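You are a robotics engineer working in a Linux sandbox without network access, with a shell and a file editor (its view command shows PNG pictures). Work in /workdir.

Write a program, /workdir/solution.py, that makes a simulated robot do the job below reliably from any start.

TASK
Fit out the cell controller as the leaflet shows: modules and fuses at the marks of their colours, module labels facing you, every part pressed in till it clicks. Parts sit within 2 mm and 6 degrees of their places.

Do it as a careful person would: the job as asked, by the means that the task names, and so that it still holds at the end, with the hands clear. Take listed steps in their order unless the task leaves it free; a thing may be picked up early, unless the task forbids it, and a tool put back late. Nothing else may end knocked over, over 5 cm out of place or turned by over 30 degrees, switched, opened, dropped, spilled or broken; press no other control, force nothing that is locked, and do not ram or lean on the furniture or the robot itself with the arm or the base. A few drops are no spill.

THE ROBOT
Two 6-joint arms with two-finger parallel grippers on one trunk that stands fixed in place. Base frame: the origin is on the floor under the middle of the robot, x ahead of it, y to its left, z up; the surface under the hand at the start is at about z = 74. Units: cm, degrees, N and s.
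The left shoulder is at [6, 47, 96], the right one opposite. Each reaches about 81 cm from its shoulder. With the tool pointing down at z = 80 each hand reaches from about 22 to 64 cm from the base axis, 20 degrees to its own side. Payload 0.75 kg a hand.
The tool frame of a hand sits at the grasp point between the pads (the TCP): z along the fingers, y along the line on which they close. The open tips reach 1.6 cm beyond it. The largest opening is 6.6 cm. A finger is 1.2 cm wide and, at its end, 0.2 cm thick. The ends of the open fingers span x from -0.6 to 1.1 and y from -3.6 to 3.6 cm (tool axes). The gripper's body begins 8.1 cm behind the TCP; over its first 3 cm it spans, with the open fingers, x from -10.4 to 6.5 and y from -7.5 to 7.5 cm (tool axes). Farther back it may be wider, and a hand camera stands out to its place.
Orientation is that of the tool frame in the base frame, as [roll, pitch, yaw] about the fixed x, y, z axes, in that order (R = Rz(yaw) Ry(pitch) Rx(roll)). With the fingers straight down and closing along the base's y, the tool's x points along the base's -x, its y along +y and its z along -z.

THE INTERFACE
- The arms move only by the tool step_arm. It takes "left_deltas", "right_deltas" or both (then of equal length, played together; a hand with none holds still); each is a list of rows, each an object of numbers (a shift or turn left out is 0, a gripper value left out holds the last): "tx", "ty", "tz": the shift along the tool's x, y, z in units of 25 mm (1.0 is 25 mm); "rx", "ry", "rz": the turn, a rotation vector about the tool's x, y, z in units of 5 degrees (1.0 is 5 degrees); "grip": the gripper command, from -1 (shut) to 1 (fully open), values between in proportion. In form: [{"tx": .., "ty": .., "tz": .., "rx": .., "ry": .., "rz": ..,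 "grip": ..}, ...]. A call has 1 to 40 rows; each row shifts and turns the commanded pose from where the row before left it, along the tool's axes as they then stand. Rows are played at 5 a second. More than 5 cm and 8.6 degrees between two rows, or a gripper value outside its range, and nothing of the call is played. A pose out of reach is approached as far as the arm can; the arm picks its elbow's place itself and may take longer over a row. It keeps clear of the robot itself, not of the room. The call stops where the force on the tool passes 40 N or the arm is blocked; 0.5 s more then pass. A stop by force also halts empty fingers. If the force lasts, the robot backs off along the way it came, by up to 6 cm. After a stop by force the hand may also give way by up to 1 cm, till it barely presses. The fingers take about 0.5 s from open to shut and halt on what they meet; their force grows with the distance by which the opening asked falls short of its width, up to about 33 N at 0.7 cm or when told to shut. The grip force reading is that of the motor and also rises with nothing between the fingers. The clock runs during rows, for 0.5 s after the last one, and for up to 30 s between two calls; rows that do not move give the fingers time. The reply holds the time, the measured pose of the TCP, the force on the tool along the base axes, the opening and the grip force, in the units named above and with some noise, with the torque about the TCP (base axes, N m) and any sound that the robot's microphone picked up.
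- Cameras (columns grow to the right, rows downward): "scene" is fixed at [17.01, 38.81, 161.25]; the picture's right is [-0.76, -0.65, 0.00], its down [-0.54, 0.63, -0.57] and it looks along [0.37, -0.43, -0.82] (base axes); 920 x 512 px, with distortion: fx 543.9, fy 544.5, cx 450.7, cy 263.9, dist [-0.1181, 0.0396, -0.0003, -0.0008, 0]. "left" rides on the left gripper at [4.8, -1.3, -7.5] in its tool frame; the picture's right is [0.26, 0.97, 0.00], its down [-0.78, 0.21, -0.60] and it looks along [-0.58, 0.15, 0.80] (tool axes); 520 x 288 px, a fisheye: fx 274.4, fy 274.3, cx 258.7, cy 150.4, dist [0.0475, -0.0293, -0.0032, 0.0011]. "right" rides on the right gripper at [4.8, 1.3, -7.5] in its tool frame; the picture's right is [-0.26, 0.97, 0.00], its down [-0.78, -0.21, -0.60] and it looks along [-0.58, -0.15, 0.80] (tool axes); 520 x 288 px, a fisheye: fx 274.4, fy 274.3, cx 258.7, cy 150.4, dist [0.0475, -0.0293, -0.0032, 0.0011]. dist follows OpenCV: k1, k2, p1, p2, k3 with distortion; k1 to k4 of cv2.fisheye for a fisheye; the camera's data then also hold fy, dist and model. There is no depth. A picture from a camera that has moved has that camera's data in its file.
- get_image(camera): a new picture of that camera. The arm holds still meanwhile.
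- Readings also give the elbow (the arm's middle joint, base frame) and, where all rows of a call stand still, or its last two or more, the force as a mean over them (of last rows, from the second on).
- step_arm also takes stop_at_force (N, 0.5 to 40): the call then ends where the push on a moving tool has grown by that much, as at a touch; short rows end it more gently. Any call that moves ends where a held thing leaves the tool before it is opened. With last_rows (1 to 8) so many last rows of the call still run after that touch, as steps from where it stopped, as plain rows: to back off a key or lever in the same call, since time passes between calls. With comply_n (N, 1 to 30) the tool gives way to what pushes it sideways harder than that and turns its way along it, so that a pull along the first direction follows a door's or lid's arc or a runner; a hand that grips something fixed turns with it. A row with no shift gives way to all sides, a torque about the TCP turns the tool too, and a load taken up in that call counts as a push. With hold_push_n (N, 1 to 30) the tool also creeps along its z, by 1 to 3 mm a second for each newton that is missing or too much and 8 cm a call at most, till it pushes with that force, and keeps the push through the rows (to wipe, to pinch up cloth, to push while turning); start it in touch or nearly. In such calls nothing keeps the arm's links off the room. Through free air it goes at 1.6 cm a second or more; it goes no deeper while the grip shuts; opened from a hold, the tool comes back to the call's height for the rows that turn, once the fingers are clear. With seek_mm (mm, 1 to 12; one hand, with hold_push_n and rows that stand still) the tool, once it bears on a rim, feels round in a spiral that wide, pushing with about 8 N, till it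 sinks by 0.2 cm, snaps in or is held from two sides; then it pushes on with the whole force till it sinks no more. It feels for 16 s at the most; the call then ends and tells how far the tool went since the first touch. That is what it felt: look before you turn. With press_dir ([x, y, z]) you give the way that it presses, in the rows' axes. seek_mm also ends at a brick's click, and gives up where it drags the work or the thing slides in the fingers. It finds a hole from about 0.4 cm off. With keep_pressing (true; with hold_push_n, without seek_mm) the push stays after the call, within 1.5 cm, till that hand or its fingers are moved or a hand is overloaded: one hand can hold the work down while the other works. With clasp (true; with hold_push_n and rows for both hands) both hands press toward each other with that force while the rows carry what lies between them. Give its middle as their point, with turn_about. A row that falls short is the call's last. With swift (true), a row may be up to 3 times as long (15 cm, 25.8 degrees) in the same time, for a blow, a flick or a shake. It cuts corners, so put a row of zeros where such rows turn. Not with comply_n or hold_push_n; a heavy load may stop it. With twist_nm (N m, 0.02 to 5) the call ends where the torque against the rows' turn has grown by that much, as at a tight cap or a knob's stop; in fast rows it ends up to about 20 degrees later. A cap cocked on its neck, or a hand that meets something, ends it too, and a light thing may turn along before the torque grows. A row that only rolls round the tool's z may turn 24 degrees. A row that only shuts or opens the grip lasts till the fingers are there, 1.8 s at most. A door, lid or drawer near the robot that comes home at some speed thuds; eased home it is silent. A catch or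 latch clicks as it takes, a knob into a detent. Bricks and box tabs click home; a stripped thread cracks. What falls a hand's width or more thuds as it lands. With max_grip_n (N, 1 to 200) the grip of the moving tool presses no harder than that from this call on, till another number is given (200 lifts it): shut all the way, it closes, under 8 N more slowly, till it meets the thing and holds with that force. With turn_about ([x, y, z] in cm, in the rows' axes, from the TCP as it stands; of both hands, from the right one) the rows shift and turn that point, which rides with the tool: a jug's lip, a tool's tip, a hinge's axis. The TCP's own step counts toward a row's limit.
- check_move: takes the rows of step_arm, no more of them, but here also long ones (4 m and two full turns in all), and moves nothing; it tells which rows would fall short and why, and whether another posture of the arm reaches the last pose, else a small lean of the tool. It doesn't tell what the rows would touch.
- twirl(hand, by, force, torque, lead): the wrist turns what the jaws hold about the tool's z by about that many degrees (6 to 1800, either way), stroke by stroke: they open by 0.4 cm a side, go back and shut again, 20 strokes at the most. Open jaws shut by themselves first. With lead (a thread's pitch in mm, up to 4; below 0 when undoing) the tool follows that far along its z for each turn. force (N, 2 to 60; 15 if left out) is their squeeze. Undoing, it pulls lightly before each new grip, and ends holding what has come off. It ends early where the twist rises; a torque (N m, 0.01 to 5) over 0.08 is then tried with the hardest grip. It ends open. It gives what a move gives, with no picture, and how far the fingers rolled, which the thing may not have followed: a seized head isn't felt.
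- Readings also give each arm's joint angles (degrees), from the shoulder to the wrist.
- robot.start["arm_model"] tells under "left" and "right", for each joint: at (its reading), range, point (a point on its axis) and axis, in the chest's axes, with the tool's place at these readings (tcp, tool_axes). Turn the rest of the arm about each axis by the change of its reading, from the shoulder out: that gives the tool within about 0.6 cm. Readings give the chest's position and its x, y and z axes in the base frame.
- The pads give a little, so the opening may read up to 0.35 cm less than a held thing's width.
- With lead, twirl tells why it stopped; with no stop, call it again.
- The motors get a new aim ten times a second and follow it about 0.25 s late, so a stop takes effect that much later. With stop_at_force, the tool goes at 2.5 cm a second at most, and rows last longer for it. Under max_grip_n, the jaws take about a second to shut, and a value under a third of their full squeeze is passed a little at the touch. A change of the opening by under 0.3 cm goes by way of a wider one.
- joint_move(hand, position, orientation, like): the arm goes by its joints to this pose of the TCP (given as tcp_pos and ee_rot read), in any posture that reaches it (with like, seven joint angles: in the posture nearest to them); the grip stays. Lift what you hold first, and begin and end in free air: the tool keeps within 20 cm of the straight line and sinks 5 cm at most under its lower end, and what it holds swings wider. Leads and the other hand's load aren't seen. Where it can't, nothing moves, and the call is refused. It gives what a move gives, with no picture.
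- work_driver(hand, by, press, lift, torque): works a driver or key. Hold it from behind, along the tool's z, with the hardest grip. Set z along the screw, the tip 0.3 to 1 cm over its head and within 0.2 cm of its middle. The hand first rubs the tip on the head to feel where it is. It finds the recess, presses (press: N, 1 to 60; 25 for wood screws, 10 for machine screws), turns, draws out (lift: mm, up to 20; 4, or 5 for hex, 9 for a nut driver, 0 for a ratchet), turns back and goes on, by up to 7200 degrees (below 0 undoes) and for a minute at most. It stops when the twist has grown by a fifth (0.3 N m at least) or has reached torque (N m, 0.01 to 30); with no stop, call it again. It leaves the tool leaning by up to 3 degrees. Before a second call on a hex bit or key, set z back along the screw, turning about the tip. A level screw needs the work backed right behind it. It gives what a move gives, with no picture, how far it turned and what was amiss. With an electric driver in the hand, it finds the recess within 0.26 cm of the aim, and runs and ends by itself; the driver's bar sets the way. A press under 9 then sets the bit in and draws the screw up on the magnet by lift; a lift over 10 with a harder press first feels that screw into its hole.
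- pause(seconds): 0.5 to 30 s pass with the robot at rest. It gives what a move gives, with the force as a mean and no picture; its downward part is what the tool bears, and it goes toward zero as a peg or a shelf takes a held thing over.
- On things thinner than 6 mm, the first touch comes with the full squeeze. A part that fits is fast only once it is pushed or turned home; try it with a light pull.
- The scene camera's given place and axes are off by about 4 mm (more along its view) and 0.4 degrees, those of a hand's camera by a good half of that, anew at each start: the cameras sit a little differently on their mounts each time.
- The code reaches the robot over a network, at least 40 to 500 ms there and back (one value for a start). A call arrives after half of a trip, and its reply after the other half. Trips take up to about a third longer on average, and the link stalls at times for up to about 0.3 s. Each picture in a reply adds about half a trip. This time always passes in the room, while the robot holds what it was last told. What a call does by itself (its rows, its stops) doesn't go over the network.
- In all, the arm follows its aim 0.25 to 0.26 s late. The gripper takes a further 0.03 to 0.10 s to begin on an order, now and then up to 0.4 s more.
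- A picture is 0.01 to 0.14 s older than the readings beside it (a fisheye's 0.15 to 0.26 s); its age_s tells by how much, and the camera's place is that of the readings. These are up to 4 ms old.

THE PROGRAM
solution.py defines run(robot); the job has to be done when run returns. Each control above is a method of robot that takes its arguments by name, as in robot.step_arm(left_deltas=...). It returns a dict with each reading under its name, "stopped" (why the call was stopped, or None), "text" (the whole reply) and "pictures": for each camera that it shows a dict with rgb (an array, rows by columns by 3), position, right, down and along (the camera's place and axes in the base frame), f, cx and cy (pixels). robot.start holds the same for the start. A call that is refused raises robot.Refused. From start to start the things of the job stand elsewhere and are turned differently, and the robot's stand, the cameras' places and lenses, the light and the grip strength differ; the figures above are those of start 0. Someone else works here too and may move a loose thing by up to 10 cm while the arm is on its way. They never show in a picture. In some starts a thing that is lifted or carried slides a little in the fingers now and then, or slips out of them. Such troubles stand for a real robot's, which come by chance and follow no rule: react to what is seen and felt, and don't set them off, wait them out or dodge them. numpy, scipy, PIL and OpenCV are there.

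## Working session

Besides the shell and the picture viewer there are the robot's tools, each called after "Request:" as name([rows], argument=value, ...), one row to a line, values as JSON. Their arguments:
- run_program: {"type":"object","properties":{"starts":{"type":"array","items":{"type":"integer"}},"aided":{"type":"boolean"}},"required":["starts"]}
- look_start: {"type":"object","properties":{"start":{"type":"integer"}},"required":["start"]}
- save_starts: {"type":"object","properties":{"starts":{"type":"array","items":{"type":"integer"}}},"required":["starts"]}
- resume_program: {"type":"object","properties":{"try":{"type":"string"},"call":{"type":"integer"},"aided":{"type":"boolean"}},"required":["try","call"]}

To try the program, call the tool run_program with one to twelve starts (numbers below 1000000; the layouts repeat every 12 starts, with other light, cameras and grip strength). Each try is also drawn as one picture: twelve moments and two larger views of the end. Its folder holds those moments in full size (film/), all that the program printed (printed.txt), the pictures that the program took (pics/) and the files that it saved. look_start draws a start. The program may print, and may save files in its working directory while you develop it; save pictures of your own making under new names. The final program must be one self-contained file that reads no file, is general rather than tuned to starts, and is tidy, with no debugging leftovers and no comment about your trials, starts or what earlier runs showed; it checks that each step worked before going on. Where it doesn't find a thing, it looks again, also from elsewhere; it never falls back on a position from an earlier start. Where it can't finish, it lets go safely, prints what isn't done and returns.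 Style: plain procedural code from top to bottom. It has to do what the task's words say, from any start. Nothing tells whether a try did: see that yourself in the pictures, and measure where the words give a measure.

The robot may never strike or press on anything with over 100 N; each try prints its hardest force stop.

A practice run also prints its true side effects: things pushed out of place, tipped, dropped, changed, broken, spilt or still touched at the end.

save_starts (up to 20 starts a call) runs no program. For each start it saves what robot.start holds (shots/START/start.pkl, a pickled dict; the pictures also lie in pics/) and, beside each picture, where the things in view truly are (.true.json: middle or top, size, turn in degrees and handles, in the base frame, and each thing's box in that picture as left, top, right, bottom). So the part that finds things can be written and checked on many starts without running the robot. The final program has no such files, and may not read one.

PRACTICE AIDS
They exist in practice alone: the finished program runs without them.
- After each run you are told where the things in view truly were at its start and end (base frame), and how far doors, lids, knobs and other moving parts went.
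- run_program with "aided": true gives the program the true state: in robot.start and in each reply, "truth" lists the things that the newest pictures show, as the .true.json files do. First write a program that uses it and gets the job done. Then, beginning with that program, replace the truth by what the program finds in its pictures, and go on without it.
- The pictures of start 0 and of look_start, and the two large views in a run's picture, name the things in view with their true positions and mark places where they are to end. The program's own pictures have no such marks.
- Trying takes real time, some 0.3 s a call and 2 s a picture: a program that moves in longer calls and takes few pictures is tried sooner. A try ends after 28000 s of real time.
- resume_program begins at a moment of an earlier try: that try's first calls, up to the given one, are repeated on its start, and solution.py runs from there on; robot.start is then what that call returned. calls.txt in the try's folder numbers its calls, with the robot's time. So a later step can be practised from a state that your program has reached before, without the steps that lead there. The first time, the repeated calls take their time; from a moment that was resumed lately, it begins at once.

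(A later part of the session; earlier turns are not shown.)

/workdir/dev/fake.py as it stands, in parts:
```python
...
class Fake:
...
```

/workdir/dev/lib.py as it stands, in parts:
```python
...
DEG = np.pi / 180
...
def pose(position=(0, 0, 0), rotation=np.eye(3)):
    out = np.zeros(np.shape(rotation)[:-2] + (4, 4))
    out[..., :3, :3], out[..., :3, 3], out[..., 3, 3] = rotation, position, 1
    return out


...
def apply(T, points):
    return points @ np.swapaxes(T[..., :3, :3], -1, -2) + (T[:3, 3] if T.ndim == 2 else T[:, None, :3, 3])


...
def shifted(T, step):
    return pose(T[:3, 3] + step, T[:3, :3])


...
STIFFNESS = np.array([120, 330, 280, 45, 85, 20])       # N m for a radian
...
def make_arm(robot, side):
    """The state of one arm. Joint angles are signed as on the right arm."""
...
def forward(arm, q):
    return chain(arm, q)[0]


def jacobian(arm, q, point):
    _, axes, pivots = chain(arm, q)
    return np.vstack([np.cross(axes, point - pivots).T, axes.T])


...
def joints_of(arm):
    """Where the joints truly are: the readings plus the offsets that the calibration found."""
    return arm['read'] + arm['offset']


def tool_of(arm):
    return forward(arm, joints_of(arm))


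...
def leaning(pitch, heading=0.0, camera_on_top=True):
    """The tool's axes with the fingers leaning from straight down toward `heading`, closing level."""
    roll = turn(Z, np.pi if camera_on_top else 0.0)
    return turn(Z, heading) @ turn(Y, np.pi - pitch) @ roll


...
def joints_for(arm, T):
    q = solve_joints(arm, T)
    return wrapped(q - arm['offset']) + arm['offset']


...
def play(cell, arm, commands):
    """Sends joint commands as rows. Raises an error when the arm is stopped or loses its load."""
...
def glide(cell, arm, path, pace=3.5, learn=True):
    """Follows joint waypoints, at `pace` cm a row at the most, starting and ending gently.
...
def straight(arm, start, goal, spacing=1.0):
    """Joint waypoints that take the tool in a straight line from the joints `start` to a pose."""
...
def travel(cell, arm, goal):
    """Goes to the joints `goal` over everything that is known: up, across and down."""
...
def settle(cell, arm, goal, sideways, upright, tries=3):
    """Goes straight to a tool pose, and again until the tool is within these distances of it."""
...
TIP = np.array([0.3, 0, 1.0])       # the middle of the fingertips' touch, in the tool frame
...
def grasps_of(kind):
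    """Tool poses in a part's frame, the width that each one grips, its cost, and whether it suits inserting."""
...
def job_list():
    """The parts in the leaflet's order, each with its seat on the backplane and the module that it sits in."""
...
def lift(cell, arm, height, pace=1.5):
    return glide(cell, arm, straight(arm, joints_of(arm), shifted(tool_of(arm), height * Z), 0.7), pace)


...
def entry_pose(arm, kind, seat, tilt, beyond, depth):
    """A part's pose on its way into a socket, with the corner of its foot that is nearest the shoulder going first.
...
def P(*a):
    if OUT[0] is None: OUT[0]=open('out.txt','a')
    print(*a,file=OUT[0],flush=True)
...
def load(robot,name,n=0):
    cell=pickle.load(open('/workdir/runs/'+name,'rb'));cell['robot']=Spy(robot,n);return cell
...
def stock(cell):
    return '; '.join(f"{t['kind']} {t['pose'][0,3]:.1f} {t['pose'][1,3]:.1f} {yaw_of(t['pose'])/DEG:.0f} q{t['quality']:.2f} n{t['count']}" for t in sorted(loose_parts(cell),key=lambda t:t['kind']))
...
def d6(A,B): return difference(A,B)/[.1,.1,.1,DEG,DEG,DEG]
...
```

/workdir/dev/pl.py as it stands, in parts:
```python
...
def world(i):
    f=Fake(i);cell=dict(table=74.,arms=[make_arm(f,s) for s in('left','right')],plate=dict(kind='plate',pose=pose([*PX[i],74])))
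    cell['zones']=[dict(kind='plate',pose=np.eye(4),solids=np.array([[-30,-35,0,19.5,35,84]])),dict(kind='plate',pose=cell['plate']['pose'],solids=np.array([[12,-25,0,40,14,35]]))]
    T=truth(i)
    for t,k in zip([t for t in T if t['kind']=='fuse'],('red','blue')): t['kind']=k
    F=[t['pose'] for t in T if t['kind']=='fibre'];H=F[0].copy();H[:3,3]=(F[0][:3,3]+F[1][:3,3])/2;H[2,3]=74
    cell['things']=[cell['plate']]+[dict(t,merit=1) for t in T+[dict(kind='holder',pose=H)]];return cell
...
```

```bash
cd /workdir/runs/017_start4; grep -E 'CHOOSE|pick|heard' out.txt | cut -c1-200; cd ../../dev; cat > z.py <<'E'
from lib import *
cell=pickle.load(open('../runs/017_start4/cell251.pkl','rb'));print(stock(cell),cell['clicks'])
job=job_list()[5];seat=cell['plate']['pose']@job['seat'];G,W,C,I=grasps_of('fibre');print(seat[:3,3])
for arm in cell['arms']:
    print(arm['offset']/DEG,arm['low']/DEG,arm['high']/DEG)
    for g in G[I]:
        if abs(g[1,1])>.9 and -g[2,2]<.7:
            print(round(np.arccos(-g[2,2])/DEG),(joints_for(arm,seat@g)-arm['offset'])/DEG,(joints_for(arm,entry_pose(arm,'fibre',seat,1,0,.3)@g)-arm['offset'])/DEG)
E
python3 z.py
```

```text
CHOOSE 92 None network module 0.6 ('left', False, 0, (2.98), array([1., 1.]), array([0. , 0. , 4.8]), array([48.88, 23.98, 73.96]), array([38.38,  0.2 , 73.98]), (12.1))
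 pick 98 True 2.91 [0.1  0.   4.93]
CHOOSE 105 244.3 network module 0.3 ('right', True, 50, (2.98), array([1. , 0.3]), array([-1.6,  0. ,  5. ]), array([38.38,  0.08, 73.98]), array([58.89, -1.17, 75.33]), (6.1))
 pick 114 True 2.93 [-1.81 -0.    4.84]
  # 129 step_arm heard: snap
CHOOSE 134 309.4 input module 1.1 ('left', False, 0, (2.98), array([1., 1.]), array([0. , 0. , 4.8]), array([38.86, 24.43, 73.98]), array([36.39, -2.8 , 73.98]), (9.3))
 pick 142 True 2.9 [-0.09 -0.    4.78]
CHOOSE 149 348.1 input module 0.5 ('right', True, 35, (2.98), array([1. , 0.3]), array([0. , 0. , 5.4]), array([36.54, -2.9 , 73.98]), array([58.9 , -5.77, 75.33]), (3.3))
 pick 158 True 2.94 [-0.06 -0.    5.33]
  # 171 step_arm heard: snap
  # 176 step_arm heard: pop
CHOOSE 176 406.2 drive module 0.5 ('left', False, 0, (2.98), array([1., 1.]), array([0. , 0. , 4.8]), array([50.58, 14.24, 73.95]), array([34.39, -2.81, 73.98]), (8.7))
 pick 182 True 2.91 [0.16 0.   4.63]
CHOOSE 189 438.5 drive module 0.4 ('right', True, 20, (2.98), array([1. , 0.3]), array([0. , 0. , 5.4]), array([34.29, -2.79, 73.98]), array([ 58.91, -10.37,  75.33]), (2.7))
 pick 196 True 2.93 [-0.02 -0.    5.48]
  # 208 step_arm heard: snap
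  # 213 step_arm heard: pop
CHOOSE 213 493.1 safety module 0.2 ('left', False, 25, (2.98), array([1., 1.]), array([0. , 0. , 4.8]), array([62.94, 14.73, 74.01]), array([ 34.4 , -11.81,  73.98]), (7.6))
 pick 219 True 2.96 [0.03 0.   4.82]
CHOOSE 226 528.4 safety module 0.2 ('right', True, 10, (2.98), array([1.  , 0.45]), array([0. , 0. , 5.4]), array([ 34.73, -12.03,  73.98]), array([ 58.92, -14.97,  75.33]), (1.1))
 pick 233 True 2.93 [-0.19 -0.    5.45]
  # 246 step_arm heard: snap
CHOOSE 251 586.4 rear transceiver 0.0 None
blue 52.1 -28.5 -24 q0.98 n29; fibre 65.7 19.9 1 q0.97 n9; fibre 65.7 24.0 -1 q0.90 n12; holder 65.7 21.9 0 q0.99 n46; plug 45.1 -32.1 -19 q0.83 n52; plug 44.4 -39.8 -26 q0.75 n41; plug 47.0 -26.7 16 q0.81 n34; plug 42.5 -20.9 12 q0.76 n32; red 63.6 -21.1 -27 q0.97 n40; relay 54.5 -36.8 -24 q0.95 n34; relay 57.4 -28.8 5 q0.97 n48; relay 54.6 -21.8 28 q0.97 n41 3
[60.6  -1.16 78.85]
[ 0.4  -0.06  0.19 -0.32  0.63  0.55] [-175. -104.    2. -175. -105. -175.] [175.  70. 178. 175. 126. 175.]
50 [-51.9   78.46  11.03  43.22  61.23 116.75] [-52.32  62.21  44.99  64.01  43.08  85.7 ]
55 [-52.71  79.83  11.03  49.29  58.73 112.42] [-53.13  62.87  46.88  73.65  43.58  76.73]
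60 [-53.43  76.82  20.12  58.36  54.11 102.99] [-53.85  64.11  47.76  82.37  45.22  68.82]
65 [-54.06  75.01  26.98  67.95  51.59  93.38] [-54.45  65.87  47.67  89.97  47.69  62.23]
70 [-54.58  75.11  30.1   76.71  51.09  85.36] [-54.94  68.14  46.61  96.45  50.69  57.  ]
[-0.29  0.03 -0.29  1.32  0.34 -2.66] [-175. -104.    2. -175. -105. -175.] [175.  70. 178. 175. 126. 175.]
50 [  50.36   68.82   30.76  -47.93   53.48 -107.94] [ 50.68  56.9   56.03 -70.34  39.74 -77.24]
55 [ 51.17  66.94  37.42 -57.2   49.71 -98.79] [ 51.51  57.76  57.62 -80.4   41.09 -67.68]
60 [ 51.9   66.34  41.75 -66.68  47.89 -89.74] [ 52.25  59.11  58.4  -89.21  43.52 -59.48]
65 [ 52.53  66.57  44.59 -75.98  47.57 -81.08] [ 52.87  60.89  58.39 -96.65  46.72 -52.79]
70 [ 53.07  67.44  46.29 -84.69  48.45 -73.19] [  53.37   63.09   57.6  -102.85   50.38  -47.55]
```

```bash
cd /workdir/dev; cat > z.py <<'E'
from pl import *
cell=world(5)
for px in (54,55.4,56.8,57.5):
  for j,pt in ((0,(-1.6,0,5)),(1,(-1.6,0,5)),(5,(0,0,4.3)),(5,(-.2,0,4.7)),(7,(0,0,1.95)),(11,(0,0,3.4))):
    job=job_list()[j];seat=pose([px,-5.8,74])@job['seat'];o=[]
    for arm in cell['arms']:
        best=(999,)
        for across,top in ((0,1),(1,0),(1,1)):
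          for a in range(10,80,5):
            R=leaning((a if top else -a)*DEG,across*np.pi/2,top);q=joints_for(arm,seat@pose(pt-R@TIP,R))/DEG
            if q[2]>12 and q[1]<best[0]: best=(round(q[1],1),round(q[2]),a,across)
        o.append(best)
    print(px,job['name'],pt,*[tuple(map(float,b)) for b in o])
E
python3 z.py
cat > exp4.py <<'E'
def run(robot):
    cell=load(robot,'017_start4/cell251.pkl',251);arm=cell['arms'][1]
    for j in (4,3,2):
        top=apply(cell['plate']['pose']@job_list()[j]['seat'],np.array([-1.62,0,6.02]));R=leaning(25*DEG,35*DEG)
        T=pose(top-R@[.5,0,1.55],R);arm['grip']=-.97
        travel(cell,arm,joints_for(arm,shifted(T,1.5*Z)));settle(cell,arm,shifted(T,.8*Z),.1,.2)
        glide(cell,arm,straight(arm,joints_of(arm),shifted(T,-.3*Z)),.3,learn=False);P(j,d6(tool_of(arm),T),arm['force'])
        rest=arm['command'].copy()
        for f in (5,10,16):
            lever=jacobian(arm,joints_of(arm),top)[2]/100;play(cell,arm,np.linspace(arm['command'],rest-f*lever/STIFFNESS,4)[1:]);P(f,d6(tool_of(arm),T),arm['force'])
        lift(cell,arm,2)
    q=np.array([30,60,30,0,60,-100])*DEG;travel(cell,arm,q)
    for a in (64,66,68,69,70,71,72):
        c=arm['command'].copy();c[1]=a*DEG;c[2]=(88-a)*DEG
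        try: play(cell,arm,np.linspace(arm['command'],c,4)[1:])
        except RuntimeError as e: P(e)
        P(a,arm['read']/DEG,tool_of(arm)[:3,3])
E
python3 - <<'E'
from lib import *
from fake import Fake
a=make_arm(Fake(4),'right')
for q in ([30,60,30,0,60,-100],[30,72,16,0,60,-100]): print(forward(a,np.array(q)*DEG)[:3,3])
E
```

```text
54 power module (-1.6, 0, 5) (57.1, 60.0, 50.0, 0.0) (73.6, 32.0, 60.0, 1.0)
54 network module (-1.6, 0, 5) (67.0, 43.0, 55.0, 0.0) (61.2, 52.0, 50.0, 0.0)
54 rear transceiver (0, 0, 4.3) (70.7, 36.0, 65.0, 0.0) (63.6, 47.0, 60.0, 0.0)
54 rear transceiver (-0.2, 0, 4.7) (69.7, 37.0, 65.0, 0.0) (62.8, 48.0, 60.0, 0.0)
54 plug of the power module (0, 0, 1.95) (57.6, 58.0, 55.0, 0.0) (78.0, 26.0, 70.0, 0.0)
54 relay 1 (0, 0, 3.4) (51.5, 69.0, 40.0, 0.0) (59.7, 58.0, 50.0, 1.0)
55.4 power module (-1.6, 0, 5) (59.1, 56.0, 50.0, 0.0) (79.1, 24.0, 65.0, 0.0)
55.4 network module (-1.6, 0, 5) (69.8, 40.0, 60.0, 0.0) (63.4, 50.0, 55.0, 0.0)
55.4 rear transceiver (0, 0, 4.3) (75.1, 27.0, 65.0, 0.0) (66.4, 41.0, 60.0, 0.0)
55.4 rear transceiver (-0.2, 0, 4.7) (73.7, 29.0, 65.0, 0.0) (65.5, 42.0, 60.0, 0.0)
55.4 plug of the power module (0, 0, 1.95) (59.7, 53.0, 55.0, 0.0) (999.0,)
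55.4 relay 1 (0, 0, 3.4) (53.0, 69.0, 45.0, 0.0) (62.4, 52.0, 50.0, 1.0)
56.8 power module (-1.6, 0, 5) (61.2, 55.0, 55.0, 0.0) (999.0,)
56.8 network module (-1.6, 0, 5) (73.1, 33.0, 60.0, 0.0) (65.9, 45.0, 55.0, 0.0)
56.8 rear transceiver (0, 0, 4.3) (82.7, 18.0, 75.0, 0.0) (69.7, 38.0, 65.0, 0.0)
56.8 rear transceiver (-0.2, 0, 4.7) (80.0, 19.0, 70.0, 0.0) (68.7, 39.0, 65.0, 0.0)
56.8 plug of the power module (0, 0, 1.95) (62.2, 48.0, 55.0, 0.0) (999.0,)
56.8 relay 1 (0, 0, 3.4) (54.6, 66.0, 45.0, 0.0) (65.5, 46.0, 50.0, 1.0)
57.5 power module (-1.6, 0, 5) (62.3, 52.0, 55.0, 0.0) (999.0,)
57.5 network module (-1.6, 0, 5) (75.2, 32.0, 65.0, 0.0) (67.3, 42.0, 55.0, 0.0)
57.5 rear transceiver (0, 0, 4.3) (999.0,) (71.6, 34.0, 65.0, 0.0)
57.5 rear transceiver (-0.2, 0, 4.7) (999.0,) (70.5, 35.0, 65.0, 0.0)
57.5 plug of the power module (0, 0, 1.95) (63.4, 49.0, 60.0, 0.0) (999.0,)
57.5 relay 1 (0, 0, 3.4) (55.4, 64.0, 45.0, 0.0) (67.2, 46.0, 55.0, 1.0)
[ 65.71 -12.52  88.53]
[ 67.43 -11.52  83.7 ]
```

```bash
cd /workdir && cat mk.sh && wc -l src/*.py && cat src/a_head.py src/b_shapes.py
```

```text
#!/bin/bash
cd /workdir; if [ -n "$1" ]; then cat src/*.py dev/dbg.py dev/$1.py > solution.py; else cat src/*.py > solution.py; fi
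(cat src/*.py dev/dbg.py) > dev/lib.py; python3 -m py_compile solution.py
   69 src/a_head.py
  126 src/b_shapes.py
  213 src/c_vision.py
  170 src/d_kin.py
  292 src/e_motion.py
  200 src/f_find.py
  141 src/g_plan.py
  103 src/h_handle.py
  106 src/i_insert.py
   34 src/j_main.py
 1454 total
"""Fits out the cell controller: modules, transceivers, terminal plugs, relays and fuses.

Lengths are in cm and angles in radians unless a name or a comment says otherwise.
A pose is a 4 x 4 matrix. A part's frame lies in the middle of its foot, with z up
and x pointing away from the robot when the part sits in its place.
"""
import cv2
import numpy as np
from scipy.spatial.transform import Rotation

DEG = np.pi / 180
X, Y, Z = np.eye(3)


# ---------------------------------------------------------------- poses

def pose(position=(0, 0, 0), rotation=np.eye(3)):
    out = np.zeros(np.shape(rotation)[:-2] + (4, 4))
    out[..., :3, :3], out[..., :3, 3], out[..., 3, 3] = rotation, position, 1
    return out


def inverse(T):
    return pose(-T[:3, :3].T @ T[:3, 3], T[:3, :3].T)


def apply(T, points):
    return points @ np.swapaxes(T[..., :3, :3], -1, -2) + (T[:3, 3] if T.ndim == 2 else T[:, None, :3, 3])


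def turn(axis, angle):
    return Rotation.from_rotvec(np.multiply.outer(angle, axis)).as_matrix()


def rotvec(R):
    return Rotation.from_matrix(R).as_rotvec()


def shifted(T, step):
    return pose(T[:3, 3] + step, T[:3, :3])


def nudged(T, twist, about):
    """T after a shift and a turn about a point, both given along the base axes."""
    R = turn(twist[3:], 1.0)
    return pose(about + twist[:3] - R @ about, R) @ T


def difference(A, B):
    """The shift and the turn, along the base axes, that lead from B to A."""
    return np.r_[A[:3, 3] - B[:3, 3], rotvec(A[:3, :3] @ B[:3, :3].T)]


def yaw_of(T):
    return np.arctan2(T[1, 0] - T[0, 1], T[0, 0] + T[1, 1])


def lean_of(T):
    return np.arccos(np.clip(T[2, 2], -1, 1))


def unit(v):
    return v / (np.linalg.norm(v, axis=-1, keepdims=True) + 1e-9)


def wrapped(angle):
    return (angle + np.pi) % (2 * np.pi) - np.pi


# ---------------------------------------------------------------- what the things look like

PAINT = dict(mat=(88, 125, 98), plate=(160, 165, 150), rail=(150, 160, 142), black=(55, 56, 52),
             pit=(28, 30, 26), gold=(165, 135, 50), white=(215, 215, 195), led=(80, 210, 90),
             orange=(210, 120, 40), steel=(70, 85, 72), power=(130, 136, 128), network=(50, 92, 150),
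             input=(205, 210, 190), drive=(58, 58, 54), safety=(200, 170, 35), plug=(66, 135, 70),
             relay=(210, 120, 40), red=(165, 40, 35), blue=(50, 100, 170), fibre=(135, 85, 165),
             holder=(55, 56, 52))
MODULES = ('power', 'network', 'input', 'drive', 'safety')
SIZE = dict({name: (5.57, 2.98, 6.02) for name in MODULES}, plug=(3.74, 1.74, 2.48), relay=(2.71, 2.14, 4.03),
            red=(2.6, 1.43, 2.62), blue=(2.6, 1.43, 2.62), fibre=(1.2, 1.37, 4.92), holder=(3.95, 7.94, 2.42))
FOOT = 0.8
SOCKET_FLOOR, HOLDER_FLOOR = 1.35, 0.5
BAY_X, BAY_Y = 3.51, (9.2, 4.6, 0, -4.6, -9.2)
ROW_X, RELAY_Y, FUSE_Y = -4.3, (9.2, 4.6, 0), dict(red=-5.2, blue=-9.4)
SLOT_X, CAGE_X, CAGE_DEPTH = 0.41, (1.71, -0.9), 2.5
FEET = dict({name: (4.4, 2.2) for name in MODULES}, plug=(3.2, 1.15), relay=(2.2, 1.6), red=(2.2, 1.1),
            blue=(2.2, 1.1), fibre=(0.85, 1.35))
DEPTHS = dict({kind: FOOT for kind in FEET}, fibre=CAGE_DEPTH)


def block(x, y, length, width, low, high, paint, shade=1.0):
    return [(x - length / 2, y - width / 2, low, x + length / 2, y + width / 2, high,
             *np.multiply(PAINT[paint], shade))]


def pierced(x, y, length, width, low, high, paint, holes):
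    """A block with holes (x, y, length, width) in a row along x."""
    boxes, start, colour = [], x - length / 2, PAINT[paint]
    for hx, hy, hl, hw in holes:
        boxes += [(start, y - width / 2, low, hx - hl / 2, y + width / 2, high, *colour),
                  (hx - hl / 2, y - width / 2, low, hx + hl / 2, hy - hw / 2, high, *colour),
                  (hx - hl / 2, hy + hw / 2, low, hx + hl / 2, y + width / 2, high, *colour)]
        start = hx + hl / 2
    return boxes + [(start, y - width / 2, low, x + length / 2, y + width / 2, high, *colour)]


def lining(x, y, length, width, low, high, paint, shade=1.0):
    """The floor and the four walls of a hole."""
    skin = 0.008
    boxes = block(x, y, length, width, low, low + skin, paint, shade)
    for side in (-0.5, 0.5):
        boxes += block(x + side * length, y, skin, width, low, high - skin, paint, shade)
        boxes += block(x, y + side * width, length, skin, low, high - skin, paint, shade)
    return boxes


def plate_boxes():
    boxes = block(0.1, 0, 16.94, 27.95, 0, 0.34, 'plate') + block(3.5, 0, 6.7, 23.5, 0.34, 1.13, 'pit', 1.3)
    for name, y in zip(MODULES, BAY_Y):
        hole, low, high = (BAY_X, y, 4.51, 2.31), y - 2.3 - 0.3 * (y < -9), y + 2.3 + 0.3 * (y > 9)
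        boxes += pierced(3.5, (low + high) / 2, 6.79, high - low, 1.13, 2.13, 'rail', [hole])
        boxes += pierced(3.42, y, 6.36, 4.08, 2.13, 2.15, name, [hole]) + lining(*hole, 1.15, 2.15, 'pit', 1.4)
        boxes += block(BAY_X, y, 3.44, 1.25, 1.15, 1.17, 'gold')
    for y, width in [(y, 2.77) for y in RELAY_Y] + [(y, 2.27) for y in FUSE_Y.values()]:
        hole = (ROW_X, y, 2.3, width - 1.06)
        boxes += pierced(ROW_X, y, 3.77, width, 0.34, 2.12, 'black', [hole]) + lining(*hole, 1.34, 2.12, 'pit')
        boxes += block(ROW_X, y, 1.43, hole[3] / 2, 1.34, 1.36, 'gold')
    for name, y in FUSE_Y.items():
        boxes += block(-7.15, y, 1.28, 2.79, 0.34, 0.36, name)
    return boxes


def part_boxes(kind):
    length, width, height = SIZE[kind]
    if kind in MODULES:
        cages = kind == 'network'
        holes = [(x, 0, 0.95, 1.44) for x in sorted(CAGE_X)] if cages else [(SLOT_X, 0, 3.31, 1.27)]
        floor = height - (CAGE_DEPTH if cages else FOOT)
        boxes = block(0, 0, 4.4, 2.2, 0, FOOT, 'pit') + block(0, 0, length, width, FOOT, floor, kind)
        boxes += pierced(0, 0, length, width, floor, height, kind, holes)
        for hole in holes:
            boxes += lining(*hole, floor, height, kind, 0.3 if cages else 0.5)
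        boxes += block(-2.33, 0, 0.6, 2.4, height, height + 0.02, 'black', 1.1)
        for y in (-0.8, 0, 0.8):
            boxes += block(-2.33, y, 0.44, 0.44, height, height + 0.06, 'led')
        return boxes + block(-length / 2, 0, 0.02, 2.61, 1.38, 5.45, 'white', 1.2)
    if kind == 'plug':
        boxes = block(0, 0, 3.2, 1.15, 0, FOOT, kind, 0.5) + block(0, 0, length, width, FOOT, height, kind)
        for i in range(6):
            boxes += block((i - 2.5) * 0.59, 0, 0.36, 0.36, height, height + 0.06, 'orange')
        return boxes
    if kind == 'relay':
        return (block(0, 0, 2.2, 1.6, 0, FOOT, 'pit') + block(0, 0, length, width, FOOT, 1.18, 'pit')
                + block(0, 0, length, width, 1.18, height, kind)
                + block(0, 0, 1.22, 0.83, height, height + 0.025, 'white'))
    if kind == 'fibre':
        return block(0, 0, 0.85, 1.35, 0, 4.44, 'steel') + block(0, 0, length, width, 4.44, height, kind)
    if kind == 'holder':
        return block(0, 0, length, width, 0, height, kind)
    return block(0, 0, 2.2, 1.1, 0, FOOT, 'gold', 0.7) + block(0, 0, length, width, FOOT, height, kind)


def make_shape(boxes, solids=None):
    """Painted boxes, points every millimetre along their edges, and the solids to keep clear of."""
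    boxes = np.array(boxes, float)
    low, high = boxes[:, :3], boxes[:, 3:6]
    points, along, rank = [], [], []
    for box in boxes:
        ends = box[:6].reshape(2, 3)
        thin = ends[1] - ends[0] < 0.03
        if thin[:2].any() and box[6:].sum() < 400 or tuple(box[6:]) == PAINT['steel']:
            continue
        for a, i, j in np.ndindex(3, 2, 2):
            b, c = (a + 1) % 3, (a + 2) % 3
            if thin[a] or (thin[b] and not i) or (thin[c] and not j):
                continue
            span = ends[1, a] - ends[0, a] - 0.1
            count = max(1, int(span / 0.1))
            edge = np.zeros((count, 3))
            edge[:, a] = ends[0, a] + 0.05 + span * (np.arange(count) + 0.5) / count
            edge[:, b], edge[:, c] = ends[i, b], ends[j, c]
            points.append(edge)
            along += [a] * count
            rank += list(np.arange(count) - count // 2)
    bounds = np.r_[low.min(0), high.max(0)]
    return dict(low=low, high=high, colour=boxes[:, 6:], points=np.vstack(points), along=np.array(along),
                rank=np.array(rank), bounds=bounds, solids=np.array(solids or [bounds])[:, :6])


SHAPES = {kind: make_shape(part_boxes(kind)) for kind in SIZE}
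SHAPES['plate'] = make_shape(plate_boxes(), block(0.1, 0, 17, 28, 0, 0.4, 'plate')
                             + block(3.5, 0, 6.8, 23.6, 0, 2.15, 'rail')
                             + block(ROW_X, 0, 3.8, 21.2, 0, 2.15, 'black'))
```

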